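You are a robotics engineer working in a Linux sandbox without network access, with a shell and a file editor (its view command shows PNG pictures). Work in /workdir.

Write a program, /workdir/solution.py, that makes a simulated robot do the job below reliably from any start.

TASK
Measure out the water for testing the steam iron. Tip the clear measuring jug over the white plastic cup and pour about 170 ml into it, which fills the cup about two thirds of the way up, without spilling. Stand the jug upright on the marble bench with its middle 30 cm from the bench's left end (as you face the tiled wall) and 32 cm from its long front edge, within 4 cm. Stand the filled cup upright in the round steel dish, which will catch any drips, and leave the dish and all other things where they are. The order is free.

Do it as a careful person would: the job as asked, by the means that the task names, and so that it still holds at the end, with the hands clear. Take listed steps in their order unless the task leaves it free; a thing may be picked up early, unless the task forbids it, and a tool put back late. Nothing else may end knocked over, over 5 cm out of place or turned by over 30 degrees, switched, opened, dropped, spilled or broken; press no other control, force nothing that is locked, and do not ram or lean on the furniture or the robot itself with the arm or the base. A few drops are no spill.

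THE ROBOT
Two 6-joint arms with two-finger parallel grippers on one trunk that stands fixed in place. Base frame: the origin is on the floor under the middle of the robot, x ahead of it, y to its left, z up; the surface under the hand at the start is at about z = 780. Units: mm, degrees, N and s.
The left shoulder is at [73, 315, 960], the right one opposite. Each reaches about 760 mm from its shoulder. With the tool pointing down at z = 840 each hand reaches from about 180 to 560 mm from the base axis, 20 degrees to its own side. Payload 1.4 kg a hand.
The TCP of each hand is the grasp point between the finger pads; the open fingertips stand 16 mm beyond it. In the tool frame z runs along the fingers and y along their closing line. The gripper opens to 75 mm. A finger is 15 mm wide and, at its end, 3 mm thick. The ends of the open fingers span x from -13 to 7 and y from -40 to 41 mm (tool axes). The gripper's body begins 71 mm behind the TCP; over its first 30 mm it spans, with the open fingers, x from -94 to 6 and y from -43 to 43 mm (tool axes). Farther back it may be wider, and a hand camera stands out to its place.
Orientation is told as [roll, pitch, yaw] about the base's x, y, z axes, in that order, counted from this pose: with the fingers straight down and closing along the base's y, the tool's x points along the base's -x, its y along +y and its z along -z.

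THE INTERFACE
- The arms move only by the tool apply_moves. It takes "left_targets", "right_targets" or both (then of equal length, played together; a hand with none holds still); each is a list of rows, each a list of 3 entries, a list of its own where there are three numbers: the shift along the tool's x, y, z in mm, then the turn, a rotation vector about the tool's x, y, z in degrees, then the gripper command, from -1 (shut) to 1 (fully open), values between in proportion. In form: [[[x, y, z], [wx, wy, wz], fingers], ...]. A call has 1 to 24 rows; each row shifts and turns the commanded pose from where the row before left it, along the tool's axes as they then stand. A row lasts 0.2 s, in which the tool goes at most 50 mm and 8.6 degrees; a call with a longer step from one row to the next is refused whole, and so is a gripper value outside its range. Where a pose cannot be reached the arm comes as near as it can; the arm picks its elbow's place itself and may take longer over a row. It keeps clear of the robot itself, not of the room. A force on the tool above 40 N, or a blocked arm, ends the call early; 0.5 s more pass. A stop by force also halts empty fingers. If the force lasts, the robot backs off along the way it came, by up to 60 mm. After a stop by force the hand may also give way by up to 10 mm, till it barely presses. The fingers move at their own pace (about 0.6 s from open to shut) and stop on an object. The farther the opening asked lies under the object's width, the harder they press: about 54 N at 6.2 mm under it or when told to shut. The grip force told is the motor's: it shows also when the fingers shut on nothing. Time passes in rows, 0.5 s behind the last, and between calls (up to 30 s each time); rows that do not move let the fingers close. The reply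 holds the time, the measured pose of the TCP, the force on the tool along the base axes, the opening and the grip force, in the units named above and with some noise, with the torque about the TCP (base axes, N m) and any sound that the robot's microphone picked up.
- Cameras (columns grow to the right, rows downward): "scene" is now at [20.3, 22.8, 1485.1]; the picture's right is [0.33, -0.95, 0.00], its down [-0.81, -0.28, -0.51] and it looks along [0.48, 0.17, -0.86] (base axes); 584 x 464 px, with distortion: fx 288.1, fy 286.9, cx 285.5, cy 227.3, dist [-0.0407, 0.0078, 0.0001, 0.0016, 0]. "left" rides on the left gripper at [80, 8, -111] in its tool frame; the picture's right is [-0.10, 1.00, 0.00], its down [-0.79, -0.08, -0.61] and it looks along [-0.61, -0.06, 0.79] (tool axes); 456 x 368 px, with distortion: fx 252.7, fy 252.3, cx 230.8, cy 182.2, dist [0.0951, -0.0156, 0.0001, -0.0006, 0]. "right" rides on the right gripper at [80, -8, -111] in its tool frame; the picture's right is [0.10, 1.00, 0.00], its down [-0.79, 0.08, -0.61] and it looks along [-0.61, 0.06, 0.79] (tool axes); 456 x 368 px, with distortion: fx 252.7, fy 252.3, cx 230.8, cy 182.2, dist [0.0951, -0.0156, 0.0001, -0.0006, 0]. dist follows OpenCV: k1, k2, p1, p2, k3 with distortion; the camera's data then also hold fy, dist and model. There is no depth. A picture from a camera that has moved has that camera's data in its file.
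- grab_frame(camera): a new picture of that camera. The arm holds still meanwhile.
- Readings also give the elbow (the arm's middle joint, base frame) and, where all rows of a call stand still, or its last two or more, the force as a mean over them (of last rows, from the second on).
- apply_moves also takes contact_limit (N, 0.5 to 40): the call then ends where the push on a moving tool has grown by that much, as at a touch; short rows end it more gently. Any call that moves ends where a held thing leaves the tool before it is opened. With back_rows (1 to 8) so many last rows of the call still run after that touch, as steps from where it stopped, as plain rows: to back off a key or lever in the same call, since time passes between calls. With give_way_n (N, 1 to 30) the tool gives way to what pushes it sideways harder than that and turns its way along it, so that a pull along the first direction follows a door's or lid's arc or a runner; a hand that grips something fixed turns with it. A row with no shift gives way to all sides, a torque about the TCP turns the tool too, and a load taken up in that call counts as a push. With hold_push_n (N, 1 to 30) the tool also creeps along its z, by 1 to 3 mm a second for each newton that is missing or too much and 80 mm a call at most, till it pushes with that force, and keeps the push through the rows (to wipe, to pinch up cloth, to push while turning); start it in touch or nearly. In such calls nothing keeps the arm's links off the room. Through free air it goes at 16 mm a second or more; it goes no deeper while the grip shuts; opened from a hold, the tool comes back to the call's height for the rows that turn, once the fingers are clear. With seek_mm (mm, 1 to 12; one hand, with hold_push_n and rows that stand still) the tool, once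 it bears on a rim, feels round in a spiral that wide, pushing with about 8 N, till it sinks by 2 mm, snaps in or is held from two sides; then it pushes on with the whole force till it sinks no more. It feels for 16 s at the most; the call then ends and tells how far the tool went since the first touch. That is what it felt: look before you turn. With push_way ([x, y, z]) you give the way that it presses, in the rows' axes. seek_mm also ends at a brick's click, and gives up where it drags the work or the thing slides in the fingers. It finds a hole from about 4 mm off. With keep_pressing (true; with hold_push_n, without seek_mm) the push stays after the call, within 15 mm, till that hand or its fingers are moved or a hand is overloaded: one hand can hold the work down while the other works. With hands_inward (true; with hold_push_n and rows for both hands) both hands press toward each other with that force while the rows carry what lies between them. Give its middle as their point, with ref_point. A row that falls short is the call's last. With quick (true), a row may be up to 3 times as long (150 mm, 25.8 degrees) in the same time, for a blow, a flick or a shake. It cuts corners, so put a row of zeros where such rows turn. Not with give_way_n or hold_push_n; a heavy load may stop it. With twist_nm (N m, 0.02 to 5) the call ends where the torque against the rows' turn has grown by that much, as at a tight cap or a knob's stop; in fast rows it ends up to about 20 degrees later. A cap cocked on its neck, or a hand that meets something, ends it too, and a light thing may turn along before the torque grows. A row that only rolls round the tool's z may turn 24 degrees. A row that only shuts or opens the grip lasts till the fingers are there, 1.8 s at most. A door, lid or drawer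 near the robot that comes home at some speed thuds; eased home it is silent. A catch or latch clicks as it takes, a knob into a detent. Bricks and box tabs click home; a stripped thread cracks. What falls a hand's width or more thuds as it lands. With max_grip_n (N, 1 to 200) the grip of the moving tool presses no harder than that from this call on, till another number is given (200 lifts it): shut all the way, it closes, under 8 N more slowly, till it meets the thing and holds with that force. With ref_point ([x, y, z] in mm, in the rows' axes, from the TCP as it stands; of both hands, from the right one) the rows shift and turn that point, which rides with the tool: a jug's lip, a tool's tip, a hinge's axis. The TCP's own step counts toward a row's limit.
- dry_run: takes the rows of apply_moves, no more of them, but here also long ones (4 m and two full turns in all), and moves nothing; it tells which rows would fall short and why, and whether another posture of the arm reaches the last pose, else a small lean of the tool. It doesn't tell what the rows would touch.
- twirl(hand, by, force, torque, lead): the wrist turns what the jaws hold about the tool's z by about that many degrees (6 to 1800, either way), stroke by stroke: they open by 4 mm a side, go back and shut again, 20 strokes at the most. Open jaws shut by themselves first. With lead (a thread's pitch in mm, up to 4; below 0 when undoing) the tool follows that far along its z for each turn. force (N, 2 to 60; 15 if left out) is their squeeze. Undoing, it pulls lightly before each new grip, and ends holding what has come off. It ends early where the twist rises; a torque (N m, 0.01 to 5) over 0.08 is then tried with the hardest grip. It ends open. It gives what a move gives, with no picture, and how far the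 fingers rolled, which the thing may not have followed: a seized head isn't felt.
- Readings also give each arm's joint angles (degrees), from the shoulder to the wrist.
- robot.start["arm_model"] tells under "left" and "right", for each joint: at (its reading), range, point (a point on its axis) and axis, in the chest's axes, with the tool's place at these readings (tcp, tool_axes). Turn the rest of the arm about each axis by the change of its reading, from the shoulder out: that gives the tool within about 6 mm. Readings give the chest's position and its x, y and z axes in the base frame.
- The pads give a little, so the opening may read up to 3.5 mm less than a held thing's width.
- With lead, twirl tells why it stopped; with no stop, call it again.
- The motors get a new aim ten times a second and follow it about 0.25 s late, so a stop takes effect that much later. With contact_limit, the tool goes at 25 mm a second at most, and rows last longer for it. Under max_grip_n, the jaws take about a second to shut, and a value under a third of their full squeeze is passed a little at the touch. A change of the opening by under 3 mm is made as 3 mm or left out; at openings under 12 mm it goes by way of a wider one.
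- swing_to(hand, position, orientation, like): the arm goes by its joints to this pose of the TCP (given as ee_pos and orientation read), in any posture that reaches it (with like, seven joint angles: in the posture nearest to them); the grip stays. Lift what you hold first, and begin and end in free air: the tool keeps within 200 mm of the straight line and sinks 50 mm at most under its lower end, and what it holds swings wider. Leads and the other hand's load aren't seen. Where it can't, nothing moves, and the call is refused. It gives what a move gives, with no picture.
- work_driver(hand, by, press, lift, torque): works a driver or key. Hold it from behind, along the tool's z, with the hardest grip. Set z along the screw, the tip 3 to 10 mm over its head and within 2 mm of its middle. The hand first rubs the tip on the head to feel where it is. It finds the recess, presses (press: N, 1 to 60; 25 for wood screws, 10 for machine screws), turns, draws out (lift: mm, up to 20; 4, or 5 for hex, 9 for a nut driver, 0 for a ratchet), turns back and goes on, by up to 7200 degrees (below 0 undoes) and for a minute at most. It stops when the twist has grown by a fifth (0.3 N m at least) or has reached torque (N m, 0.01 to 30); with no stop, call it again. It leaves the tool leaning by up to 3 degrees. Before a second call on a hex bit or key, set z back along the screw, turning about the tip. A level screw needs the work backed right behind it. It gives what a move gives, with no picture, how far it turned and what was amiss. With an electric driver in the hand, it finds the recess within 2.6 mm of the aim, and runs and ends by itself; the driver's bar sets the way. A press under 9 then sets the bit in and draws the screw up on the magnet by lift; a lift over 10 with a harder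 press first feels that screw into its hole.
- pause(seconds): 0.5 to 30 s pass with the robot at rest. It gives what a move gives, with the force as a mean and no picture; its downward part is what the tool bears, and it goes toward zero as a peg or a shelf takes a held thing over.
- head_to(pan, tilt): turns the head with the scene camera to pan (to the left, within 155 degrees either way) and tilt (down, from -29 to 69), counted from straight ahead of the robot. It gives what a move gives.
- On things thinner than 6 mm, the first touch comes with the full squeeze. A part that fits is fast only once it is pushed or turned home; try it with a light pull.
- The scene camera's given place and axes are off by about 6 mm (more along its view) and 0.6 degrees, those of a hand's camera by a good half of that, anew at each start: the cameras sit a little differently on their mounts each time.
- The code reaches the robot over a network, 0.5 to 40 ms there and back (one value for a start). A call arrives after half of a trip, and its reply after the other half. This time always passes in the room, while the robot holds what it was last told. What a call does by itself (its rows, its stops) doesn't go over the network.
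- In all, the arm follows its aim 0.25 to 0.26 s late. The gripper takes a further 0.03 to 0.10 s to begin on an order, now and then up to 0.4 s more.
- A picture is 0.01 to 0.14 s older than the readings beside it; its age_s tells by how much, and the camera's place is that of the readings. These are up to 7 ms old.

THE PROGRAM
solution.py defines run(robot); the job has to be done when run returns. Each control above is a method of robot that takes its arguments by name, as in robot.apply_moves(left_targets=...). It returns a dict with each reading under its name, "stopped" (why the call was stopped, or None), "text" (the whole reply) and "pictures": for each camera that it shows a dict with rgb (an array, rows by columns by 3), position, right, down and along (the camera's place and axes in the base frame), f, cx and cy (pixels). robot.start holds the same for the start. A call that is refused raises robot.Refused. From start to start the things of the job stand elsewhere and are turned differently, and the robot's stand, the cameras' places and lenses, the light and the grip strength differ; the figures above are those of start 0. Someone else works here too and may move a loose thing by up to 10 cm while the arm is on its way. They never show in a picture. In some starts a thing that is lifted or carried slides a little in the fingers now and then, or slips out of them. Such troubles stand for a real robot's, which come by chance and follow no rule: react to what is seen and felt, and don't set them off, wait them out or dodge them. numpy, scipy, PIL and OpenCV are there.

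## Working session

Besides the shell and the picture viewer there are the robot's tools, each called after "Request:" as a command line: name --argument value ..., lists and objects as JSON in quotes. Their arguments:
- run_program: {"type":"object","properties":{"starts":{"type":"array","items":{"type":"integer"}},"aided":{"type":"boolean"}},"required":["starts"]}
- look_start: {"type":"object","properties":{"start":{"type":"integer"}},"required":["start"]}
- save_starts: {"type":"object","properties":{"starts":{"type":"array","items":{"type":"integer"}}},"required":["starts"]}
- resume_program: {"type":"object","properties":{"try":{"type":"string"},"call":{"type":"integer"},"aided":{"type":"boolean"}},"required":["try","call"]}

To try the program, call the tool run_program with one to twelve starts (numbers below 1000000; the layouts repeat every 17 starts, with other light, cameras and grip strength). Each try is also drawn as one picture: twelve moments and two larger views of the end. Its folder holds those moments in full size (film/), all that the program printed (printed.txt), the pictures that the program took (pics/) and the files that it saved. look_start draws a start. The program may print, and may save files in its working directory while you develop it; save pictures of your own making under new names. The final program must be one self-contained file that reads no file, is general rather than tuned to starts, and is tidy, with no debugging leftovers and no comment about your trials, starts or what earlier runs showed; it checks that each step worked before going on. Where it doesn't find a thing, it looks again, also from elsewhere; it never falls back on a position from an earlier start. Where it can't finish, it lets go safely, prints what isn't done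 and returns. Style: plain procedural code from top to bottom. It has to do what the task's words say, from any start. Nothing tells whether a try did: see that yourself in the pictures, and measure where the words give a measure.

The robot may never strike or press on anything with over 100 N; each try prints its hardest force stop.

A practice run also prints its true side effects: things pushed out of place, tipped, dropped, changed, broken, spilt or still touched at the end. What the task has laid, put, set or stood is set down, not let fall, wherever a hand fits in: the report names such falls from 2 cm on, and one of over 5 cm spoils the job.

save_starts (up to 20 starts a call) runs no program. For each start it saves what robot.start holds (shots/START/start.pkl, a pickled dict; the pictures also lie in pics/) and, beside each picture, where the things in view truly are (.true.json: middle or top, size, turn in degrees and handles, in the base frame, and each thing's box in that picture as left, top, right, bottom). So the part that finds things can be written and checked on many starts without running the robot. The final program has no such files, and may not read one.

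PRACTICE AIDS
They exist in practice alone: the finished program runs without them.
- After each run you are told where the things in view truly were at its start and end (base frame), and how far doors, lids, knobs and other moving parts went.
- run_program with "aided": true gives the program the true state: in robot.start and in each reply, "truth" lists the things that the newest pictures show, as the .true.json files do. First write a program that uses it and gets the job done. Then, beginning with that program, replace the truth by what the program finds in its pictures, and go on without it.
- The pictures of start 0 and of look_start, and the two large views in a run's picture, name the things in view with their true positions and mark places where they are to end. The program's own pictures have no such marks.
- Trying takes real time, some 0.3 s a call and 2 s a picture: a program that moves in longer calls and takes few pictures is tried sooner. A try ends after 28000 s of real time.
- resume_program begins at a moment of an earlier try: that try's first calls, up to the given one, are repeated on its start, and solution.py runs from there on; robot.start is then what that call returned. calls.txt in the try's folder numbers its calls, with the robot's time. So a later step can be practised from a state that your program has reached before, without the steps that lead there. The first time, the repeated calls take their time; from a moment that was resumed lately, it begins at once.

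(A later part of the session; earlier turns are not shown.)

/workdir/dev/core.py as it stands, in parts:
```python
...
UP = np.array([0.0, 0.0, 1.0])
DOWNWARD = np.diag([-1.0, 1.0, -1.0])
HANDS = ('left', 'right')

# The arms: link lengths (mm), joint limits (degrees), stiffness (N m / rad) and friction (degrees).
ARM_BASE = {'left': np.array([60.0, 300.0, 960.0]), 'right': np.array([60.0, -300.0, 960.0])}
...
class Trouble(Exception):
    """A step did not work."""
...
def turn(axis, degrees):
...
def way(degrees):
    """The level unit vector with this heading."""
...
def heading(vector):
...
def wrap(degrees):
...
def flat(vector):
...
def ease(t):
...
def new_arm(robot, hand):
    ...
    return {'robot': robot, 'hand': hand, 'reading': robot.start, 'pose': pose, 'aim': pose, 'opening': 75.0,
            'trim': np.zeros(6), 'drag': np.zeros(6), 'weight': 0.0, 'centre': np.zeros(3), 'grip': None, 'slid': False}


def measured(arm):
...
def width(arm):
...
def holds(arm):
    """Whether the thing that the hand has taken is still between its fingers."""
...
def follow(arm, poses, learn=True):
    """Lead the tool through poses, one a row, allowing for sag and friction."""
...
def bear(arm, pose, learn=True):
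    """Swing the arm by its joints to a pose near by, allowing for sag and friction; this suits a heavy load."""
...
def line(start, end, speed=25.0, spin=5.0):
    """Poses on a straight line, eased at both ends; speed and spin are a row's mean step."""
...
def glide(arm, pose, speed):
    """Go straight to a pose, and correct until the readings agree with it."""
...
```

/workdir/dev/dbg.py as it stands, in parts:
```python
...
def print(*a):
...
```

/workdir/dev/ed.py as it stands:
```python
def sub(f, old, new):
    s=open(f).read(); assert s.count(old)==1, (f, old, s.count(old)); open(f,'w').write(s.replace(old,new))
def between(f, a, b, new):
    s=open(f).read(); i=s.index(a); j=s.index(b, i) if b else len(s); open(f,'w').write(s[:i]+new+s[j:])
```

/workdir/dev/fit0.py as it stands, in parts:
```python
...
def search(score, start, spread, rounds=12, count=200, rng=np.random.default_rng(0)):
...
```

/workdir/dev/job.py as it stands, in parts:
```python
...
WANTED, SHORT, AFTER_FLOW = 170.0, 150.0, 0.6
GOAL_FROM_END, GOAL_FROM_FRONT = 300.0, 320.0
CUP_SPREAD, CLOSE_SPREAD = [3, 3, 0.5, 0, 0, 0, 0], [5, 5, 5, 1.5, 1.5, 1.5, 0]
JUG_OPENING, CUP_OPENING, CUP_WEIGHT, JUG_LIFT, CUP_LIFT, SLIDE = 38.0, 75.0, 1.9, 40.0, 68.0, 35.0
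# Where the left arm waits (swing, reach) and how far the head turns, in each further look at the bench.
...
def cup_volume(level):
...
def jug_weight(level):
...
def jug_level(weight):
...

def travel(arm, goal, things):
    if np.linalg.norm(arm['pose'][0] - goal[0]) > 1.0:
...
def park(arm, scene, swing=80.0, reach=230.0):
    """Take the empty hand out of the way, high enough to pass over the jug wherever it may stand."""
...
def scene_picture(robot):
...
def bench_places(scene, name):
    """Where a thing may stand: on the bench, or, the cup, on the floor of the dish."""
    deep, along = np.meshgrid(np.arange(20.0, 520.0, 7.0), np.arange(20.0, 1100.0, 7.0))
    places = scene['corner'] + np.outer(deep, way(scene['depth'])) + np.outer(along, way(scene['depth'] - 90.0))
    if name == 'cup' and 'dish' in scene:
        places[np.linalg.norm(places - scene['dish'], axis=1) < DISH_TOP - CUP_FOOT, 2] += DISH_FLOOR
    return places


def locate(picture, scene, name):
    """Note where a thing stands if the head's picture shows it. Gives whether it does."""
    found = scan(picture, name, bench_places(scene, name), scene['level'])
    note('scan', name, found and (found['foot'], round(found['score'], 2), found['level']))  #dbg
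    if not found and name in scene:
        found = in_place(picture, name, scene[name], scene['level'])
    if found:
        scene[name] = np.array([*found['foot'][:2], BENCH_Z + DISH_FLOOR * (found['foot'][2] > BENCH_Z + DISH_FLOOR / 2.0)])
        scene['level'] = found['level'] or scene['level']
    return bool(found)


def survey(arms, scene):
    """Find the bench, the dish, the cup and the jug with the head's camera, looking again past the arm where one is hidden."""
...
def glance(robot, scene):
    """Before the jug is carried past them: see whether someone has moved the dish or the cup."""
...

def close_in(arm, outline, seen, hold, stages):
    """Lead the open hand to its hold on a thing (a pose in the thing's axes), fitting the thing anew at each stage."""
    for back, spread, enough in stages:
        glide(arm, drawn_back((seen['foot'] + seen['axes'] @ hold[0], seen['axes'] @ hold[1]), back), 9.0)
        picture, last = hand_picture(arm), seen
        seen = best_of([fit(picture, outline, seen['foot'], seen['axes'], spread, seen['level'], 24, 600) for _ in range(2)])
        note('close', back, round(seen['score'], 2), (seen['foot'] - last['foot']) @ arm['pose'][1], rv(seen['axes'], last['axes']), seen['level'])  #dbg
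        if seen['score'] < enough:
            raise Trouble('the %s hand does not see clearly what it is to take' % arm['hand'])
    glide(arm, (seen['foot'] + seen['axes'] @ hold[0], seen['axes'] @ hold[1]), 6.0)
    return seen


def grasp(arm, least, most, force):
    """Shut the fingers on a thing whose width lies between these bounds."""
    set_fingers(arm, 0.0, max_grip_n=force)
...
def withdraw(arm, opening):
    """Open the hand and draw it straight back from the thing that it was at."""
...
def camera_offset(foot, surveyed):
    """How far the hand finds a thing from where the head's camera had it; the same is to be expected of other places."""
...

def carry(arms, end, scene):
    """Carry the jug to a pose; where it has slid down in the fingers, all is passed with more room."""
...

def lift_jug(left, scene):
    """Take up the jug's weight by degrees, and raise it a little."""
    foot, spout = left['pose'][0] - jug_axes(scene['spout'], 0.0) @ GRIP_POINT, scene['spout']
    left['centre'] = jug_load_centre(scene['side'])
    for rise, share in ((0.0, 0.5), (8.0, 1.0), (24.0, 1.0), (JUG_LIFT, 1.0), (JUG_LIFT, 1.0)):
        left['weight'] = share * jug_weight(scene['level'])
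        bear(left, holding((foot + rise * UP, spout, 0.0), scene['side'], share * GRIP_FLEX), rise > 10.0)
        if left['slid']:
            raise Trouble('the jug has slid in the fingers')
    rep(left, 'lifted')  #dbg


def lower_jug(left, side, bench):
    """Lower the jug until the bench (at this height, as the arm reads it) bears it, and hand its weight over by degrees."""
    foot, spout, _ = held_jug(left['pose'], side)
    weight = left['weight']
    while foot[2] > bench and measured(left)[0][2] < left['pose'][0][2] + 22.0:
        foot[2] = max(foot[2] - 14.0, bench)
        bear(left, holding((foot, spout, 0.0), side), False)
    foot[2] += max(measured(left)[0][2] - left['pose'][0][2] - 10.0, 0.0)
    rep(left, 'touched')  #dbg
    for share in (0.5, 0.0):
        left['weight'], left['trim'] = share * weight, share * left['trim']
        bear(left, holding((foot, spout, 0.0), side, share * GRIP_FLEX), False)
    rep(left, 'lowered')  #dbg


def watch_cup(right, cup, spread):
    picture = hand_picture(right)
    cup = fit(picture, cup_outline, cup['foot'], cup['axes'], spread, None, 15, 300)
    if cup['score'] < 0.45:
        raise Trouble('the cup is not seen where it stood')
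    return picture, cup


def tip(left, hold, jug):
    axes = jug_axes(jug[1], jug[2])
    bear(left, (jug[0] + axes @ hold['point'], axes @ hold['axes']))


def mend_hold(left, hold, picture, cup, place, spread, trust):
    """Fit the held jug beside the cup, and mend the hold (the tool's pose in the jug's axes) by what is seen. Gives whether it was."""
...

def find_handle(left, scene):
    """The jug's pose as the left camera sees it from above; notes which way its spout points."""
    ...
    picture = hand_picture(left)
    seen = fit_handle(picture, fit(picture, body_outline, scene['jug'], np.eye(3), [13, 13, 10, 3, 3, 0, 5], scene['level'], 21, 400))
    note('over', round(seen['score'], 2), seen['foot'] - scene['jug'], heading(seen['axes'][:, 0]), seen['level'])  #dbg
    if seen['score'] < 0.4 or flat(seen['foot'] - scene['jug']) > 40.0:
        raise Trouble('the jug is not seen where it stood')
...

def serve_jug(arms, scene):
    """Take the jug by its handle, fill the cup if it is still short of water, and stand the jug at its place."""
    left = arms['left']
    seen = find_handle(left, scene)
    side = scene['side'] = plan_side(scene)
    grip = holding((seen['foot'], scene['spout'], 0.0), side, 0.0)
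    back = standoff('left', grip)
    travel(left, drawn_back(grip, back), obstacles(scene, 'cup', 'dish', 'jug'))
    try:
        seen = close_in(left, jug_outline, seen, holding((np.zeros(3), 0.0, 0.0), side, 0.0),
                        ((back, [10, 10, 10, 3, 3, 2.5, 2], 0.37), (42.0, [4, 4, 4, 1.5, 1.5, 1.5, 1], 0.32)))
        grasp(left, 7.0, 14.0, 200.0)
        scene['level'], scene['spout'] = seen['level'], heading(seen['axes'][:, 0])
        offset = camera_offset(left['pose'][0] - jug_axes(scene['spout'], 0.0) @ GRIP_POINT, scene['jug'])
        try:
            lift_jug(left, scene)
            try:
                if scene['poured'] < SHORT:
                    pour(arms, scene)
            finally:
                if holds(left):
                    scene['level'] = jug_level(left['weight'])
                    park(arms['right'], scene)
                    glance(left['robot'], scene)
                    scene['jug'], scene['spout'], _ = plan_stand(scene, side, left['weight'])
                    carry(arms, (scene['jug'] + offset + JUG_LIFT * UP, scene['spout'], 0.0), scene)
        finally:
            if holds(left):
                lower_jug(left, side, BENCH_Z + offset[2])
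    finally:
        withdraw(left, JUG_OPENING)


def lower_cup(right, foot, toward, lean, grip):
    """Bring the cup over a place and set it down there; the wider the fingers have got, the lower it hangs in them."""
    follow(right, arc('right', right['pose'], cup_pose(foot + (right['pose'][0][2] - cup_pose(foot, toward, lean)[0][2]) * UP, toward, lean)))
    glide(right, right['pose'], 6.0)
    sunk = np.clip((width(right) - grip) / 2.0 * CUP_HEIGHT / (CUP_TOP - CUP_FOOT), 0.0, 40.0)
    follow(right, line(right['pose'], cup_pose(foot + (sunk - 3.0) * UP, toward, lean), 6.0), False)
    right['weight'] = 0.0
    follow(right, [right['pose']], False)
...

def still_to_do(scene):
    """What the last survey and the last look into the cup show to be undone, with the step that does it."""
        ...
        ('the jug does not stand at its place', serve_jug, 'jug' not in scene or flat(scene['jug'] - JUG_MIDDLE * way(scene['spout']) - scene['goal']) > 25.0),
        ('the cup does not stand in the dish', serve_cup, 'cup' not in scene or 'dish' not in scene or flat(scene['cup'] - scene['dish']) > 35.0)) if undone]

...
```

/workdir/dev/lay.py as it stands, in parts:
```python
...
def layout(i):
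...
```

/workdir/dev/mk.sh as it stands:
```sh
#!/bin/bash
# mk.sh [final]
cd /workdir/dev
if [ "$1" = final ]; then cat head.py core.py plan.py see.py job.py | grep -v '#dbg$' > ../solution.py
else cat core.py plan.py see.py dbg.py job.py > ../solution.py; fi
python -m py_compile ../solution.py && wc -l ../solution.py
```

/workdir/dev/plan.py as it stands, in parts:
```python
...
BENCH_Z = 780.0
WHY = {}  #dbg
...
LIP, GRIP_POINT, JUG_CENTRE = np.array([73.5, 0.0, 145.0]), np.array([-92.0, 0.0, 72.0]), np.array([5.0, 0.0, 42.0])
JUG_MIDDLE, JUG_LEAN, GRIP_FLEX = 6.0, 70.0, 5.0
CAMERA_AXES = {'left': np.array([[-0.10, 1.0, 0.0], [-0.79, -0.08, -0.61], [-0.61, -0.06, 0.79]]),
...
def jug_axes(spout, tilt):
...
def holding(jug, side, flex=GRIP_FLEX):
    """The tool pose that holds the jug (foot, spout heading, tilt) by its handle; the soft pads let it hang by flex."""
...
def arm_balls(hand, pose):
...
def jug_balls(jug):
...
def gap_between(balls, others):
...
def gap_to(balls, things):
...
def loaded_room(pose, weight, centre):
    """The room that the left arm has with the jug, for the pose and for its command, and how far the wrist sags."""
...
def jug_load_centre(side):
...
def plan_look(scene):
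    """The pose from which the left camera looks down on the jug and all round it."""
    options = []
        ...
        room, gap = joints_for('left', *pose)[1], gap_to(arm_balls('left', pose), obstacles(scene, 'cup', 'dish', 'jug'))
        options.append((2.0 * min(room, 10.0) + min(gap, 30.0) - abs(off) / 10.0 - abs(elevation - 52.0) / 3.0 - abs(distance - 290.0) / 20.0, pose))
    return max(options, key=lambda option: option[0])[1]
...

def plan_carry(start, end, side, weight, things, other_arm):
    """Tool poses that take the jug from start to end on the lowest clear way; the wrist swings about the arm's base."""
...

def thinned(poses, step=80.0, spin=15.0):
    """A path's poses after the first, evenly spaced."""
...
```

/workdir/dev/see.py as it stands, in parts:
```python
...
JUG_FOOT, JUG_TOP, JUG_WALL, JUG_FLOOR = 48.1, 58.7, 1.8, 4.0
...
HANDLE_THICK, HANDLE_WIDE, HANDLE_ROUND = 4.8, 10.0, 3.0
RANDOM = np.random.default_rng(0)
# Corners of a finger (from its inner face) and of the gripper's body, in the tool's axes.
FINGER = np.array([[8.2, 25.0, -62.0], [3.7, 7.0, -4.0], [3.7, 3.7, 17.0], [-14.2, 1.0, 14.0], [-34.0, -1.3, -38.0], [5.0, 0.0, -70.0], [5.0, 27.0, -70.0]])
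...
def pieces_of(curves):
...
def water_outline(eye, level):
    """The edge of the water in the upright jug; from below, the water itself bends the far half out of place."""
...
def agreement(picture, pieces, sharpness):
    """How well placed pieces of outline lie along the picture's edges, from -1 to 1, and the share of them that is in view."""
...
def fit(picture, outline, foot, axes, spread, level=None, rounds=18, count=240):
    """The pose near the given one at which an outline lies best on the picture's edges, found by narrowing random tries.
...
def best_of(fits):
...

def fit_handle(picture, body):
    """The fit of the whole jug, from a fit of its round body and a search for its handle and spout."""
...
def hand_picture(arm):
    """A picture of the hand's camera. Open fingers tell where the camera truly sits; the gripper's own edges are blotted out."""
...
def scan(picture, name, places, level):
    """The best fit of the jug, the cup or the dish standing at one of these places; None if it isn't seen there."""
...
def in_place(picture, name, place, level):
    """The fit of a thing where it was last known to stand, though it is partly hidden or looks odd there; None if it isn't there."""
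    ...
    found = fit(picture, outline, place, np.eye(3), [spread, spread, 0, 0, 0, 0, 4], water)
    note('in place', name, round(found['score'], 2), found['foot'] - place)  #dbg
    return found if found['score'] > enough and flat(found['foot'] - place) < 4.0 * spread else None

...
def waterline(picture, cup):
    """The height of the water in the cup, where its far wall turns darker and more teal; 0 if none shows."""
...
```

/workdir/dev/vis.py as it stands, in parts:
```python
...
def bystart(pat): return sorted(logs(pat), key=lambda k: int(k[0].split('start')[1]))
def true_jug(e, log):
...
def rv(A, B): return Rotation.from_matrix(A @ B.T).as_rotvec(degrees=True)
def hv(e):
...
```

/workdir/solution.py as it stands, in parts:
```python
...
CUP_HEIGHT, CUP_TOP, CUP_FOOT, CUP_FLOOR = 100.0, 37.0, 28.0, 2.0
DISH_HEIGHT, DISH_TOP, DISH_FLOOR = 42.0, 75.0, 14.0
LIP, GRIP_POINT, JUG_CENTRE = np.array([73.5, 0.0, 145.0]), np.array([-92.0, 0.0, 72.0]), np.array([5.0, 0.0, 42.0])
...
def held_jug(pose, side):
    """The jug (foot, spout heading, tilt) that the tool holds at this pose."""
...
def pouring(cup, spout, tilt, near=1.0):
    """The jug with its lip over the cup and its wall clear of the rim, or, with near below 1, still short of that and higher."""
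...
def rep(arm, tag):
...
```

```bash
cd /workdir/dev; python - <<'E'
from ed import *
between('plan.py', "def plan_carry(", "def thinned", '''def jug_way(start, end, side, level, bulge):
    """Jug poses from start to end, upright at this level in between; the wrist swings about the arm's base, on a bulging way."""
    ends = []
    for jug in (start, end):
        grip, toward = holding(jug, side)[0], jug[1] - 90.0 * side
        reach = grip - 140.0 * way(toward) - ARM_BASE['left']
        ends.append(np.array([heading(reach), flat(reach), wrap(toward - heading(reach)), grip[2] - BENCH_Z - GRIP_POINT[2] - level, jug[2]]))
    jugs = []
    for t in np.linspace(0.0, 1.0, 25):
        swing, reach, off = ends[0][:3] + ease(t) * (ends[1][:3] - ends[0][:3]) + np.sin(np.pi * ease(t)) * np.array(bulge)
        rise, tilt = ease(1.0 - t / 0.35) * ends[0][3:] + ease((t - 0.65) / 0.35) * ends[1][3:]
        grip = ARM_BASE['left'] + reach * way(swing) + 140.0 * way(swing + off)
        grip[2], spout = BENCH_Z + GRIP_POINT[2] + level + rise, swing + off + 90.0 * side
        jugs.append((grip - jug_axes(spout, tilt) @ GRIP_POINT, spout, tilt))
    return jugs


def plan_carry(start, end, side, weight, things, other_arm):
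    """Tool poses, a short step apart, that take the jug from start to end on a clear way: low over the bench, if there is one."""
    ways = itertools.product((JUG_LIFT, 80.0, 145.0), (0.0, 12.0, 24.0, 36.0, -12.0), (0.0, -35.0, -70.0, -105.0, 35.0), (0.0, 20.0, 40.0, -20.0))
    best = (-np.inf, None)
    for cost, level, bulge in sorted((level / 4.0 + np.linalg.norm(np.divide(bulge, [12.0, 35.0, 20.0])), level, bulge) for level, *bulge in ways):
        if 55.0 - cost < best[0]:
            break
        jugs = jug_way(start, end, side, level, bulge)
        balls = np.vstack([jug_balls(jug) for jug in jugs[3:-3]])
        if min(gap_to(balls, things), 35.0) + 20.0 - cost < best[0]:
            continue
        poses = [holding(jug, side) for jug in jugs]
        room = min(loaded_room(pose, weight, jug_load_centre(side))[0] for pose in poses[2:-2:2])
        balls = np.vstack([balls] + [arm_balls('left', pose) for pose in poses[4:-4:2]])
        gap = min(gap_to(balls, things), gap_between(balls, other_arm))
        merit = min(gap, 35.0) + min(gap - 20.0, 0.0) + 2.0 * min(room, 10.0) + 4.0 * min(room - 4.0, 0.0) - cost
        if merit > best[0]:
            best = (merit, poses)
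            WHY['carry'] = 'L%d b%s gap%d room%d' % (level, [int(b) for b in bulge], gap, room)  #dbg
    return thinned(best[1], 40.0, 8.0)


''')
sub('plan.py', "def thinned(poses, step=80.0, spin=15.0):", "def thinned(poses, step, spin):")
sub('plan.py', "JUG_MIDDLE, JUG_LEAN, GRIP_FLEX = 6.0, 70.0, 5.0", "JUG_MIDDLE, JUG_LEAN, JUG_LIFT, GRIP_FLEX = 6.0, 70.0, 42.0, 5.0")
E
sed -i 's/+30\*UP/+42*UP/g' plan4.py; python plan4.py | sed 's/jug \[.*edge/edge/'
```

```text
0 1 edge -90 13 L80 b[12, -105, -20] gap31 room7 | 17 L145 b[12, -105, -20] gap29 room21 4.8s
1 1 edge -146 12 L80 b[12, -105, -20] gap30 room8 | 16 L145 b[12, -105, -20] gap33 room23 4.3s
2 -1 edge 232 11 L42 b[0, 0, 0] gap45 room23 | 8 L42 b[0, 0, 0] gap52 room22 0.1s
3 1 edge 23 11 L42 b[0, -70, -20] gap42 room5 | 12 L42 b[12, -105, -20] gap28 room10 1.5s
4 1 edge 68 15 L42 b[-12, -105, 0] gap39 room11 | 11 L42 b[12, -105, -20] gap39 room16 1.0s
5 1 edge 24 15 L42 b[-12, -105, 20] gap37 room7 | 12 L42 b[12, -105, -20] gap30 room12 1.4s
6 -1 edge 282 12 L42 b[0, 0, 0] gap54 room23 | 9 L42 b[0, 0, 0] gap52 room13 0.1s
7 1 edge 9 17 L42 b[-12, -105, 40] gap33 room12 | 16 L42 b[-12, -105, 40] gap26 room13 1.4s
8 -1 edge 241 12 L42 b[0, 0, 0] gap50 room23 | 8 L42 b[0, 0, 0] gap52 room11 0.1s
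9 -1 edge 215 11 L42 b[0, 0, 0] gap39 room20 | 9 L42 b[0, 0, 0] gap54 room20 0.1s
10 1 edge 9 13 L145 b[0, -35, 0] gap38 room19 | 12 L145 b[0, -70, 20] gap37 room19 5.2s
11 1 edge -98 10 L42 b[0, -35, -20] gap29 room13 | 19 L80 b[-12, -105, 40] gap21 room21 2.0s
12 -1 edge 277 18 L42 b[0, 0, 0] gap49 room20 | 9 L42 b[0, -35, 0] gap43 room12 0.2s
13 -1 edge 225 17 L42 b[12, 0, 0] gap37 room13 | 16 L42 b[12, 0, -20] gap35 room12 0.2s
14 -1 edge 281 10 L42 b[0, 0, 20] gap52 room12 | 9 L42 b[0, -35, 0] gap43 room10 0.2s
15 -1 edge 363 15 L42 b[0, 0, 0] gap34 room11 | 9 L42 b[0, -35, 0] gap46 room16 0.1s
16 1 edge 73 10 L42 b[12, -70, -20] gap39 room15 | 11 L42 b[0, -105, 20] gap36 room21 0.8s
```

```bash
cd /workdir/dev; python - <<'E'
from ed import *
sub('plan.py', "(0.0, 12.0, 24.0, 36.0, -12.0), (0.0, -35.0, -70.0, -105.0, 35.0)", "(0.0, 12.0, -12.0), (0.0, -35.0, -70.0, -105.0)")
sub('plan.py', "options.append((2.0 * min(room, 10.0) + min(gap, 30.0) - abs(off) / 10.0 - abs(elevation - 52.0) / 3.0 - abs(distance - 290.0) / 20.0, pose))",
  "odd = abs(off) / 10.0 + abs(elevation - 52.0) / 3.0 + abs(distance - 290.0) / 20.0\n        options.append((2.0 * min(room, 10.0) + min(gap, 30.0) - odd + 4.0 * RANDOM.random(), pose))")
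sub('plan.py', '"""The pose from which the left camera looks down on the jug and all round it."""', '"""A pose from which the left camera looks down on the jug and all round it; it varies from one look to the next."""')
sub('see.py', "RANDOM = np.random.default_rng(0)\n", "")
sub('core.py', "HANDS = ('left', 'right')\n", "HANDS = ('left', 'right')\nRANDOM = np.random.default_rng(0)\n")
sub('see.py', '''def fit_handle(picture, body):''', '''def search(picture, outline, foot, axes, spread, level=None):
    """The best fit of a thing in a hand's picture when the camera may point some degrees away from where it is read to."""
    camera = picture['position']
    sight, eye = foot + 60.0 * UP - camera, (camera - foot) @ axes
    across = way(heading(sight) + 90.0)
    angles = np.array(list(itertools.product(np.arange(-11.0, 11.1, 0.8), repeat=2)))
    turns = Rotation.from_rotvec(angles @ [across, np.cross(sight, across) / np.linalg.norm(sight)], degrees=True).as_matrix()
    pieces = pieces_of(outline(eye) + (water_outline(eye, level) if level else [])) @ axes.T + foot - camera
    scores = agreement(picture, pieces @ turns.transpose(0, 2, 1)[:, None] + camera, 0)[0]
    fits = [fit(picture, outline, foot, axes, spread, level, 21, 400)]
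    for _ in range(3):
        best = np.argmax(scores)
        fits.append(fit(picture, outline, camera + turns[best] @ (foot - camera), turns[best] @ axes, np.multiply(spread, 0.7), level, 21, 300))
        scores[np.linalg.norm(angles - angles[best], axis=1) < 2.5] = -1.0
    note('[%s]' % ' '.join('%.2f' % f['score'] for f in fits), end=' ')  #dbg
    return best_of(fits)


def fit_handle(picture, body):''')
E
cat > /tmp/t.py <<'E'
exec(open('/workdir/dev/vis.py').read())
def note(*a,**k): print(*a,**k)
for name,log in bystart('046_*'):
    S=layout(int(name.split('start')[1])%17)
    es=[e for e in log if e['cam']=='left' and 'close_in' not in e['tag']][:1]
    for e in es:
        foot,sp,_=true_jug(e,log); pic=hv(e)
        for off in ([-17,0,0],[15,15,0]):
            t0=time.time(); b=search(pic,body_outline,foot+off,np.eye(3),[13,13,10,3,3,0,5],82.); s=fit_handle(pic,b)
            print(name,'%.2f'%s['score'],s['foot']-foot,'%.1f'%wrap(heading(s['axes'][:,0])-sp),rv(b['axes'],np.eye(3)),'%.1f'%s['level'],'%.1fs'%(time.time()-t0))
E
python /tmp/t.py
```

```text
[0.59 0.59 0.59 0.20] 046_start1 0.61 [21.9 -4.9 18.9] 2.5 [-0.5 -5.3  0. ] 82.5 0.8s
[0.59 0.57 0.57 0.22] 046_start1 0.61 [21.9 -5.  18.7] 2.6 [-0.4 -5.3  0. ] 82.5 0.7s
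[0.53 0.51 0.52 0.43] 046_start7 0.55 [ 5.1 -1.2  9. ] 1.4 [-1.4 -1.9  0. ] 82.3 0.7s
[0.53 0.54 0.55 0.54] 046_start7 0.56 [ 4.6 -1.2  9.1] 1.6 [-1.  -1.4 -2.4] 82.6 0.7s
[0.63 0.63 0.63 0.63] 046_start9 0.63 [-7.9 -3.7  8.1] -2.9 [-0.5 -0.1  0. ] 81.7 0.7s
[0.63 0.63 0.63 0.36] 046_start9 0.63 [-8.  -3.7  8.1] -3.0 [-0.5 -0.1  0. ] 82.0 0.7s
[0.58 0.57 0.57 0.58] 046_start10 0.62 [-7.8  6.2  1.1] 3.7 [0.  1.2 1.4] 82.3 0.9s
[0.58 0.57 0.58 0.57] 046_start10 0.62 [-8.   6.2  1.1] 3.8 [0.1 1.2 0. ] 82.4 0.8s
[0.64 0.59 0.61 0.59] 046_start11 0.65 [ 9.5 -3.7  6.1] -1.0 [-0.  -1.7  0. ] 82.4 0.7s
[0.64 0.63 0.65 0.26] 046_start11 0.65 [ 9.  -4.   6.1] -1.1 [-0.  -1.6 -3.4] 82.5 0.8s
[0.58 0.54 0.54 0.31] 046_start12 0.60 [ 15.2 -13.2  10.4] -5.2 [-2.6 -3.4  0. ] 81.6 0.8s
[0.55 0.53 0.53 0.53] 046_start12 0.58 [ 16.7 -11.3  10.2] -4.6 [-1.7 -4.2  0. ] 80.4 0.9s
```

```bash
cd /workdir/dev; python - <<'E'
from ed import *
sub('core.py', "'grip': None, 'slid': False}", "'grip': None, 'slid': False, 'side': 1, 'offset': np.zeros(3)}")
sub('job.py', "JUG_OPENING, CUP_OPENING, CUP_WEIGHT, JUG_LIFT, CUP_LIFT, SLIDE = 38.0, 75.0, 1.9, 40.0, 68.0, 35.0",
  "JUG_OPENING, JUG_SLIDE = 38.0, 35.0\nCUP_OPENING, CUP_WEIGHT, CUP_LIFT, CUP_HOP = 75.0, 1.9, 30.0, 66.0")
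sub('job.py', "    deep, along = np.meshgrid", "    deep, along = np.meshgrid")
between('job.py', "    if name == 'cup' and 'dish' in scene:", "def survey", '''    if name == 'cup' and 'dish' in scene:
        apart = np.linalg.norm(places - scene['dish'], axis=1)
        return np.vstack([places[apart > DISH_TOP + CUP_FOOT], places[apart < DISH_TOP - CUP_TOP] + DISH_FLOOR * UP])
    return places


def locate(picture, scene, name):
    """Note where a thing stands if the head's picture shows it. Gives whether it does."""
    fits = [scan(picture, name, bench_places(scene, name), scene['level']), name in scene and in_place(picture, name, scene[name], scene['level'])]
    note('scan', name, [found and (found['foot'], round(found['score'], 2), found['level'] and round(found['level'])) for found in fits])  #dbg
    if any(fits):
        found = best_of(filter(None, fits))
        scene[name] = np.array([*found['foot'][:2], BENCH_Z + DISH_FLOOR * (found['foot'][2] > BENCH_Z + DISH_FLOOR / 2.0)])
        scene['level'] = found['level'] or scene['level']
    return any(fits)


''')
sub('see.py', "    note('in place', name, round(found['score'], 2), found['foot'] - place)  #dbg\n", "")
between('job.py', "def close_in(", "def grasp(", '''def close_in(arm, outline, seen, hold, stages):
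    """Lead the open hand to its hold on a thing (a pose in the thing's axes), fitting the thing anew at each stage."""
    for back, spread, enough in stages:
        glide(arm, drawn_back((seen['foot'] + seen['axes'] @ hold[0], seen['axes'] @ hold[1]), back), 9.0)
        picture, last = hand_picture(arm), seen
        fits = [fit(picture, outline, seen['foot'], seen['axes'], spread, seen['level'], 24, 600) for _ in range(2)]
        seen = best_of(fits + [search(picture, outline, seen['foot'], seen['axes'], spread, seen['level'])] * (back == stages[0][0]))
        note('close', back, round(seen['score'], 2), (seen['foot'] - last['foot']) @ arm['pose'][1], rv(seen['axes'], last['axes']), seen['level'])  #dbg
        if seen['score'] < enough:
            raise Trouble('the %s hand does not see clearly what it is to take' % arm['hand'])
    glide(arm, (seen['foot'] + seen['axes'] @ hold[0], seen['axes'] @ hold[1]), 6.0)
    return seen


''')
sub('job.py', '''        fits = [fit(picture, outline, seen['foot'], seen['axes'], spread, seen['level'], 24, 600) for _ in range(2)]
        seen = best_of(fits + [search(picture, outline, seen['foot'], seen['axes'], spread, seen['level'])] * (back == stages[0][0]))
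''', '''        finder = search if back == stages[0][0] else fit
        seen = best_of([finder(picture, outline, seen['foot'], seen['axes'], spread, seen['level'], 24, 600) for _ in range(2)])
''')
sub('see.py', "def search(picture, outline, foot, axes, spread, level=None):", "def search(picture, outline, foot, axes, spread, level=None, rounds=21, count=400):")
sub('see.py', "spread, level, 21, 400)]", "spread, level, rounds, count)]")
sub('see.py', "np.multiply(spread, 0.7), level, 21, 300))", "np.multiply(spread, 0.7), level, rounds, count))")
between('job.py', "def carry(arms", "def watch_cup", '''def lift_jug(left, scene):
    """Take up the jug's weight by degrees, and raise it a little."""
    foot, spout = left['pose'][0] - jug_axes(scene['spout'], 0.0) @ GRIP_POINT, scene['spout']
    left['centre'] = jug_load_centre(left['side'])
    for rise, share in ((0.0, 0.5), (8.0, 1.0), (24.0, 1.0), (JUG_LIFT, 1.0), (JUG_LIFT, 1.0)):
        left['weight'] = share * jug_weight(scene['level'])
        bear(left, holding((foot + rise * UP, spout, 0.0), left['side'], share * GRIP_FLEX), rise > 10.0)
        if left['slid']:
            raise Trouble('the jug has slid in the fingers')
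    rep(left, 'lifted')  #dbg


def carry(arms, end, scene):
    """Carry the jug to a pose; once it has slid down in the fingers, the hand goes on higher."""
    left = arms['left']
    start = held_jug((left['pose'][0] - left['offset'], left['pose'][1]), left['side'])
    other_arm = arm_balls('right', arms['right']['pose'])
    for point, axes in plan_carry(start, end, left['side'], left['weight'], obstacles(scene, 'cup', 'dish'), other_arm):
        bear(left, (point + left['offset'] + JUG_SLIDE * left['slid'] * UP, axes))
        note('%.0f' % (measured(left)[0] - left['pose'][0])[2], end=' ')  #dbg
    note(WHY['carry'])  #dbg


def lower_jug(left, bench):
    """Lower the jug until the bench (at this height, as the arm reads it) bears it, and hand its weight over by degrees."""
    foot, spout, _ = held_jug(left['pose'], left['side'])
    weight = left['weight']
    while foot[2] > bench and measured(left)[0][2] < left['pose'][0][2] + 22.0:
        foot[2] = max(foot[2] - 14.0, bench)
        bear(left, holding((foot, spout, 0.0), left['side']), False)
    foot[2] += max(measured(left)[0][2] - left['pose'][0][2] - 10.0, 0.0)
    rep(left, 'touched')  #dbg
    for share in (0.5, 0.0):
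        left['weight'], left['trim'] = share * weight, share * left['trim']
        bear(left, holding((foot, spout, 0.0), left['side'], share * GRIP_FLEX), False)
    rep(left, 'lowered')  #dbg


''')
between('job.py', "def watch_cup", "def tip(", '''def set_watch(arms, scene):
    """Bring the right camera to where it sees into the cup. Gives the spout's heading for pouring, and the cup as that camera sees it."""
    right = arms['right']
    glance(right['robot'], scene)
    spout, watch = plan_pour(scene, arms['left']['side'], jug_weight(scene['level']), pouring_onset(scene['level']))
    right['opening'] = 4.0
    travel(right, watch, obstacles(scene, 'cup', 'dish', 'jug'))
    cup = search(hand_picture(right), cup_outline, scene['cup'], np.eye(3), [13, 13, 10, 3, 3, 0, 0])
    note('watch', round(cup['score'], 2), cup['foot'] - scene['cup'], rv(cup['axes'], np.eye(3)), 'onset', pouring_onset(scene['level']), 'side', arms['left']['side'])  #dbg
    if cup['score'] < 0.5 or flat(cup['foot'] - scene['cup']) > 45.0:
        raise Trouble('the cup is not seen where it stood')
    return spout, cup


def watch_cup(right, cup):
    picture = hand_picture(right)
    cup = fit(picture, cup_outline, cup['foot'], cup['axes'], [3, 3, 0.5, 0, 0, 0, 0], None, 15, 300)
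    if cup['score'] < 0.42:
        raise Trouble('the cup is not seen where it stood')
    return picture, cup


''')
sub('job.py', "CUP_SPREAD, CLOSE_SPREAD = [3, 3, 0.5, 0, 0, 0, 0], [5, 5, 5, 1.5, 1.5, 1.5, 0]\n", "")
sub('job.py', '''def travel(arm''', '''def pouring_onset(level):
    """The tilt at which the water reaches the jug's lip."""
    return np.degrees(np.arctan2(LIP[2] - level, JUG_TOP))


def travel(arm''')
between('job.py', "def mend_hold(", "def find_handle", '''def mend_hold(left, hold, picture, cup, place, trust, finder=fit):
    """Fit the held jug beside the cup, and mend the hold (the tool's pose in the jug's axes) by what is seen. Gives whether it was."""
    point, axes = measured(left)
    upright = cup['axes'] @ axes @ hold['axes'].T
    foot = cup['foot'] + cup['axes'] @ (point - place) - upright @ hold['point']
    spread = [13, 13, 13, 3.5, 3.5, 4, 0] if finder is search else [5, 5, 5, 1.5, 1.5, 1.5, 0]
    seen = best_of([finder(picture, jug_outline, foot, upright, spread, None, 21, 400) for _ in range(2 if trust == 1.0 else 1)])
    note('   jug %.2f cup %.2f' % (seen['score'], cup['score']), end=' ')  #dbg
    if seen['score'] < 0.28:
        return False
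    lip = place + (seen['foot'] + seen['axes'] @ LIP - cup['foot']) @ cup['axes']
    note('lip', (lip - place - CUP_HEIGHT * UP) @ turn(UP, heading(upright[:, 0])), 'rot', rv(seen['axes'], upright) @ turn(UP, heading(upright[:, 0])), end=' ')  #dbg
    if trust == 1.0:
        hold['axes'] = seen['axes'].T @ cup['axes'] @ axes
    miss = hold['axes'] @ axes.T @ (point - lip) + LIP - hold['point']
    hold['point'] = hold['point'] + max(trust, 1.0 - 8.0 / (np.linalg.norm(miss) + 1e-9)) * miss
    return True


def pour(arms, scene, spout, cup):
    """Tip the jug over the cup while the right camera watches its lip and the rising water."""
    left, right, onset = arms['left'], arms['right'], pouring_onset(scene['level'])
    weight, tilt, near, unseen = left['weight'], onset - 17.0, 0.0, 0
    carry(arms, pouring(scene['cup'], spout, tilt, near), scene)
    place = scene['cup'] + left['offset']
    hold = {'point': GRIP_POINT + JUG_SLIDE * left['slid'] * jug_axes(spout, tilt)[2], 'axes': holding((place, 0.0, 0.0), left['side'])[1]}
    left['slid'] = False
    try:
        for short, nearer, finder in ((17.0, 0.0, search), (12.0, 0.5, fit), (8.0, 1.0, fit), (6.0, 1.0, fit)):
            picture, cup = watch_cup(right, cup)
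            if left['slid'] or not mend_hold(left, hold, picture, cup, place, 1.0, finder):
                raise Trouble('the jug is not where it should be beside the cup')
            tilt, near = onset - short, nearer
            note('')  #dbg
            tip(left, hold, pouring(place, spout, tilt, near))
        volumes, clocks = [cup_volume(waterline(picture, cup))] * 2, [left['reading']['clock'] - 1.0] * 2
        while tilt < onset + (18.0 if volumes[-1] > volumes[0] + 45.0 else 9.0):
            picture, cup = watch_cup(right, cup)
            volumes.append(max(cup_volume(waterline(picture, cup)), volumes[-1]))
            clocks.append(left['reading']['clock'])
            rate = np.clip((volumes[-1] - volumes[-3]) / (clocks[-1] - clocks[-3]), 1.0, 30.0)
            note('t %.1f tilt %.1f meas %.1f vol %.0f rate %.0f' % (clocks[-1], tilt, np.degrees(np.arccos((measured(left)[1] @ hold['axes'].T)[2, 2])), volumes[-1], rate), end=' ')  #dbg
            scene['poured'], left['weight'] = volumes[-1], weight - 0.00981 * (volumes[-1] - volumes[0])
            time_left = (WANTED - volumes[-1]) / rate - AFTER_FLOW
            if time_left < clocks[-1] - clocks[-2]:
                note('sleep %.2f' % time_left, end=' ')  #dbg
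                time.sleep(max(time_left, 0.0))
                break
            unseen = 0 if mend_hold(left, hold, picture, cup, place, 0.3) else unseen + 1
            note('')  #dbg
            if left['slid'] or unseen > 3:
                raise Trouble('the jug is not where it should be over the cup')
            tilt += np.interp(volumes[-1], [45.0, 120.0], [1.4, 0.35])
            tip(left, hold, pouring(place, spout, tilt))
    finally:
        for back, most in ((7.0, 1.0), (14.0, 0.6), (40.0, 0.0)):
            if holds(left):
                tip(left, hold, pouring(place, spout, max(tilt - back, onset - 17.0), min(near, most)))
        left['offset'] = left['offset'] + max(hold['point'][2] - GRIP_POINT[2], 0.0) * UP
    picture, cup = watch_cup(right, cup)
    scene['poured'] = cup_volume(waterline(picture, cup))
    note('\\nPOURED vol %.0f' % scene['poured'], 'cup', round(cup['score'], 2), 'hold', hold['point'] - GRIP_POINT, 'offset', place - scene['cup'])  #dbg


''')
sub('job.py', "fit_handle(picture, fit(picture, body_outline, scene['jug'], np.eye(3), [13, 13, 10, 3, 3, 0, 5], scene['level'], 21, 400))", "fit_handle(picture, search(picture, body_outline, scene['jug'], np.eye(3), [13, 13, 10, 3, 3, 0, 5], scene['level']))")
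sub('job.py', "flat(seen['foot'] - scene['jug']) > 40.0", "flat(seen['foot'] - scene['jug']) > 55.0")
between('job.py', "def serve_jug(", "def still_to_do", '''def serve_jug(arms, scene):
    """Take the jug by its handle, fill the cup if it is still short of water, and stand the jug at its place."""
    left = arms['left']
    seen = find_handle(left, scene)
    side = left['side'] = plan_side(scene)
    grip = holding((seen['foot'], scene['spout'], 0.0), side, 0.0)
    back = standoff('left', grip)
    travel(left, drawn_back(grip, back), obstacles(scene, 'cup', 'dish', 'jug'))
    try:
        seen = close_in(left, jug_outline, seen, holding((np.zeros(3), 0.0, 0.0), side, 0.0),
                        ((back, [10, 10, 10, 3, 3, 2.5, 2], 0.37), (42.0, [4, 4, 4, 1.5, 1.5, 1.5, 1], 0.32)))
        grasp(left, 7.0, 14.0, 200.0)
        scene['level'], scene['spout'] = seen['level'], heading(seen['axes'][:, 0])
        left['offset'] = camera_offset(left['pose'][0] - jug_axes(scene['spout'], 0.0) @ GRIP_POINT, scene['jug'])
        bench, watched = BENCH_Z + left['offset'][2], scene['poured'] < SHORT and set_watch(arms, scene)
        try:
            lift_jug(left, scene)
            try:
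                if watched:
                    pour(arms, scene, *watched)
            finally:
                if holds(left):
                    scene['level'] = jug_level(left['weight'])
                    park(arms['right'], scene)
                    glance(left['robot'], scene)
                    scene['jug'], scene['spout'], _ = plan_stand(scene, side, left['weight'])
                    carry(arms, (scene['jug'] + JUG_LIFT * UP, scene['spout'], 0.0), scene)
        finally:
            if holds(left):
                lower_jug(left, bench)
    finally:
        withdraw(left, JUG_OPENING)


def confirm_dish(robot, scene):
    stood = scene['dish']
    if not locate(scene_picture(robot), scene, 'dish') or flat(scene['dish'] - stood) > 12.0:
        raise Trouble('the dish is not seen where it stood')
    scene['dish'] = stood


def cup_sunk(right):
    """How far the tapered cup has slid down in the fingers, by how much wider they have got."""
    return np.clip((width(right) - right['grip']) / 2.0 * CUP_HEIGHT / (CUP_TOP - CUP_FOOT), 0.0, 40.0)


def bring_cup(right, scene, over):
    """Lift the cup a little, take it low over the bench to the dish, and over its rim to this pose."""
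    low = (right['pose'][0] + CUP_LIFT * UP, right['pose'][1])
    follow(right, line(right['pose'], low, 7.0))
    rep(right, 'cup up')  #dbg
    if right['slid']:
        raise Trouble('the cup has slid in the fingers')
    confirm_dish(right['robot'], scene)
    for pose in line(low, (over[0] + (CUP_LIFT - CUP_HOP) * UP, over[1]), 8.0):
        if flat(pose[0] - over[0]) < DISH_TOP + CUP_TOP + 30.0 or gap_to(arm_balls('right', pose), obstacles(scene, 'dish')) < 25.0:
            break
        low = pose
    follow(right, line(right['pose'], low, 18.0))
    follow(right, line(low, (low[0] + (CUP_HOP - CUP_LIFT + cup_sunk(right)) * UP, low[1]), 9.0))
    rep(right, 'cup hop')  #dbg
    follow(right, line(right['pose'], (over[0] + cup_sunk(right) * UP, over[1]), 18.0))
    confirm_dish(right['robot'], scene)


def lower_cup(right, pose):
    """Bring the cup over the place at which the tool would hold it in this pose, and set it down there."""
    glide(right, (np.append(pose[0][:2], right['pose'][0][2]), pose[1]), 18.0)
    sunk = cup_sunk(right)  #dbg
    follow(right, line(right['pose'], (pose[0] + (cup_sunk(right) - 3.0) * UP, pose[1]), 6.0), False)
    right['weight'] = 0.0
    follow(right, [right['pose']], False)
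    rep(right, 'cup down, sunk %.0f' % sunk)  #dbg


def serve_cup(arms, scene):
    """Take the filled cup by its sides and stand it in the dish."""
    right = arms['right']
    park(arms['left'], scene)
    lean, take, put = plan_cup(scene)
    right['opening'] = CUP_OPENING
    back = standoff('right', cup_pose(scene['cup'], take, lean))
    travel(right, cup_pose(scene['cup'], take, lean, back), obstacles(scene, 'cup', 'dish', 'jug'))
    try:
        close_in(right, cup_outline, {'foot': scene['cup'], 'axes': np.eye(3), 'level': None}, cup_pose(np.zeros(3), take, lean),
                 ((back, [13, 13, 10, 3, 3, 0, 0], 0.42), (45.0, [4, 4, 4, 1.5, 1.5, 0, 0], 0.38), (24.0, [2.5, 2.5, 2.5, 1, 1, 0, 0], 0.3)))
        grasp(right, 60.0, 73.0, 12.0)
        right['weight'], down = CUP_WEIGHT, right['pose']
        dish = scene['dish'] + camera_offset(down[0], cup_pose(scene['cup'], take, lean)[0]) + (scene['cup'][2] - BENCH_Z) * 0.0
        try:
            bring_cup(right, scene, cup_pose(dish + CUP_HOP * UP, put, lean))
            down, scene['cup'] = cup_pose(dish + DISH_FLOOR * UP, put, lean), scene['dish'] + DISH_FLOOR * UP
        finally:
            if holds(right):
                lower_cup(right, down)
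    finally:
        withdraw(right, CUP_OPENING)


''')
sub('job.py', " + (scene['cup'][2] - BENCH_Z) * 0.0", "")
sub('job.py', "flat(scene['cup'] - scene['dish']) > 35.0", "flat(scene['cup'] - scene['dish']) > DISH_TOP - CUP_FOOT")
E
./mk.sh;  python -m pyflakes ../solution.py 2>&1 | head
```

```text
1223 ../solution.py
python3.13: No module named pyflakes
```

Request:
run_program --starts '[1,11,13,14,15,16]' --aided true

```text
start 1: the program ran to its end; ended at 195 s after 138 calls; force stops 0; side effects: none; picture: runs/047_start1/film.png
truly, at the start (base frame, mm): measuring jug middle [568.0, 210.0, 852.0], turned -138.0 degrees; plastic cup middle [414.0, 42.0, 830.0], turned 167.0 degrees; marble bench top top [810.0, 110.0, 780.0], turned -90.0 degrees; screw dish top [514.0, -225.0, 794.0], turned -90.0 degrees; steel parts dish middle [514.0, -225.0, 801.0], turned -90.0 degrees
truly, at the end (base frame, mm): measuring jug middle [723.0, 198.0, 852.0], turned -92.0 degrees; plastic cup middle [520.0, -218.0, 844.0], turned 135.0 degrees; marble bench top top [810.0, 110.0, 780.0], turned -90.0 degrees; screw dish top [514.0, -225.0, 794.0], turned -90.0 degrees
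truly, parts that move: large fibre router front antenna turns from 4 (shut) to 95 (open) degrees: 4.4 at the start, 4.4 to 4.4 on the way, 4.4 at the end

start 11: the program ran to its end; ended at 188 s after 134 calls; force stops 0; side effects: none; picture: runs/047_start11/film.png
truly, at the start (base frame, mm): measuring jug middle [422.0, 161.0, 852.0], turned -162.0 degrees; plastic cup middle [415.0, -47.0, 830.0], turned 115.0 degrees; marble bench top top [760.0, 60.0, 780.0], turned -90.0 degrees; screw dish top [509.0, -297.0, 794.0], turned -166.0 degrees; steel parts dish middle [509.0, -297.0, 801.0], turned -166.0 degrees
truly, at the end (base frame, mm): measuring jug middle [671.0, 151.0, 852.0], turned -87.0 degrees; plastic cup middle [512.0, -300.0, 844.0], turned 76.0 degrees; marble bench top top [760.0, 60.0, 780.0], turned -90.0 degrees; screw dish top [509.0, -297.0, 794.0], turned -166.0 degrees
truly, parts that move: large fibre router front antenna turns from 4 (shut) to 95 (open) degrees: 4.4 at the start, 4.4 to 4.4 on the way, 4.4 at the end; bit case lid turns from 0 (shut) to 165 (open) degrees: -0 at the start, -0 to -0 on the way, -0 at the end

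start 13: the program ran to its end; ended at 464 s after 210 calls; force stops 0; side effects: filler beaker tipped; picture: runs/047_start13/film.png
truly, at the start (base frame, mm): measuring jug middle [127.0, 587.0, 852.0], turned 131.0 degrees; plastic cup middle [277.0, 202.0, 830.0], turned -39.0 degrees; screw dish top [456.0, 149.0, 794.0], turned -81.0 degrees; steel parts dish middle [456.0, 149.0, 801.0], turned -81.0 degrees
truly, at the end (base frame, mm): measuring jug middle [110.0, 583.0, 852.0], turned 106.0 degrees; plastic cup middle [213.0, 241.0, 813.0], turned -165.0 degrees; screw dish top [456.0, 149.0, 794.0], turned -81.0 degrees
truly, parts that move: large fibre router front antenna turns from 4 (shut) to 95 (open) degrees: 4.4 at the start, 4.4 to 4.4 on the way, 4.4 at the end
A step did not work: the left hand does not see clearly what it is to take
A step did not work: it found no way there; nothing moved
A step did not work: the cup was not seen
A step did not work: the cup was not seen
A step did not work: the cup was not seen
A step did not work: the cup was not seen
A step did not work: the cup was not seen
A step did not work: the cup was not seen
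A step did not work: the cup was not seen
A step did not work: the cup was not seen
A step did not work: the cup was not seen
Not done: the cup is not filled
Not done: the jug does not stand at its place
Not done: the cup does not stand in the dish

start 14: the program ran to its end; ended at 174 s after 124 calls; force stops 0; side effects: none; picture: runs/047_start14/film.png
truly, at the start (base frame, mm): measuring jug middle [532.0, 253.0, 852.0], turned 37.0 degrees; plastic cup middle [430.0, 71.0, 830.0], turned -112.0 degrees; marble bench top top [760.0, 160.0, 780.0], turned -90.0 degrees; screw dish top [406.0, -160.0, 794.0], turned 63.0 degrees; steel parts dish middle [406.0, -160.0, 801.0], turned 63.0 degrees
truly, at the end (base frame, mm): measuring jug middle [657.0, 270.0, 852.0], turned 54.0 degrees; plastic cup middle [403.0, -165.0, 844.0], turned -111.0 degrees; marble bench top top [760.0, 160.0, 780.0], turned -90.0 degrees
truly, parts that move: large fibre router front antenna turns from 4 (shut) to 95 (open) degrees: 4.4 at the start, 4.4 to 4.4 on the way, 4.4 at the end

start 15: the program ran to its end; ended at 613 s after 351 calls; force stops 0; side effects: none; picture: runs/047_start15/film.png
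truly, at the start (base frame, mm): measuring jug middle [428.0, 267.0, 852.0], turned 118.0 degrees; plastic cup middle [473.0, -24.0, 830.0], turned 48.0 degrees; marble bench top top [710.0, 160.0, 780.0], turned -90.0 degrees; screw dish top [430.0, -216.0, 794.0], turned -20.0 degrees; steel parts dish middle [430.0, -216.0, 801.0], turned -20.0 degrees; iron heel cover middle [842.0, -393.0, 813.0], turned -112.0 degrees
truly, at the end (base frame, mm): measuring jug middle [609.0, 255.0, 852.0], turned 36.0 degrees; plastic cup middle [483.0, -21.0, 830.0], turned 53.0 degrees; marble bench top top [710.0, 160.0, 780.0], turned -90.0 degrees; screw dish top [430.0, -216.0, 794.0], turned -20.0 degrees
truly, parts that move: large fibre router front antenna turns from 4 (shut) to 95 (open) degrees: 4.4 at the start, 4.4 to 4.4 on the way, 4.4 at the end; bit case lid turns from 0 (shut) to 165 (open) degrees: -0 at the start, -0 to -0 on the way, -0 at the end
A step did not work: the left hand lost its hold
A step did not work: the left hand lost its hold
A step did not work: the jug has slid in the fingers
A step did not work: the dish is not seen where it stood
A step did not work: the dish is not seen where it stood
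A step did not work: the dish is not seen where it stood
A step did not work: the dish is not seen where it stood
A step did not work: the dish is not seen where it stood
A step did not work: the dish is not seen where it stood
Not done: the cup does not stand in the dish

start 16: the program ran to its end; ended at 570 s after 308 calls; force stops 0; side effects: none; picture: runs/047_start16/film.png
truly, at the start (base frame, mm): measuring jug middle [600.0, 232.0, 852.0], turned -157.0 degrees; plastic cup middle [582.0, 80.0, 830.0], turned 141.0 degrees; marble bench top top [760.0, 160.0, 780.0], turned -90.0 degrees; screw dish top [465.0, -233.0, 794.0], turned -99.0 degrees; steel parts dish middle [465.0, -233.0, 801.0], turned -99.0 degrees
truly, at the end (base frame, mm): measuring jug middle [650.0, 244.0, 852.0], turned -150.0 degrees; plastic cup middle [570.0, 67.0, 830.0], turned 140.0 degrees; marble bench top top [760.0, 160.0, 780.0], turned -90.0 degrees; screw dish top [465.0, -233.0, 794.0], turned -99.0 degrees
truly, parts that move: large fibre router front antenna turns from 4 (shut) to 95 (open) degrees: 4.4 at the start, 4.4 to 4.4 on the way, 4.4 at the end; bit case lid turns from 0 (shut) to 165 (open) degrees: -0 at the start, -0 to -0 on the way, -0 at the end
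A step did not work: the dish is not seen where it stood
A step did not work: the dish is not seen where it stood
A step did not work: the dish is not seen where it stood
A step did not work: the dish is not seen where it stood
A step did not work: the dish is not seen where it stood
A step did not work: the dish is not seen where it stood
A step did not work: the dish is not seen where it stood
A step did not work: the dish is not seen where it stood
A step did not work: the dish is not seen where it stood
Not done: the cup does not stand in the dish
```

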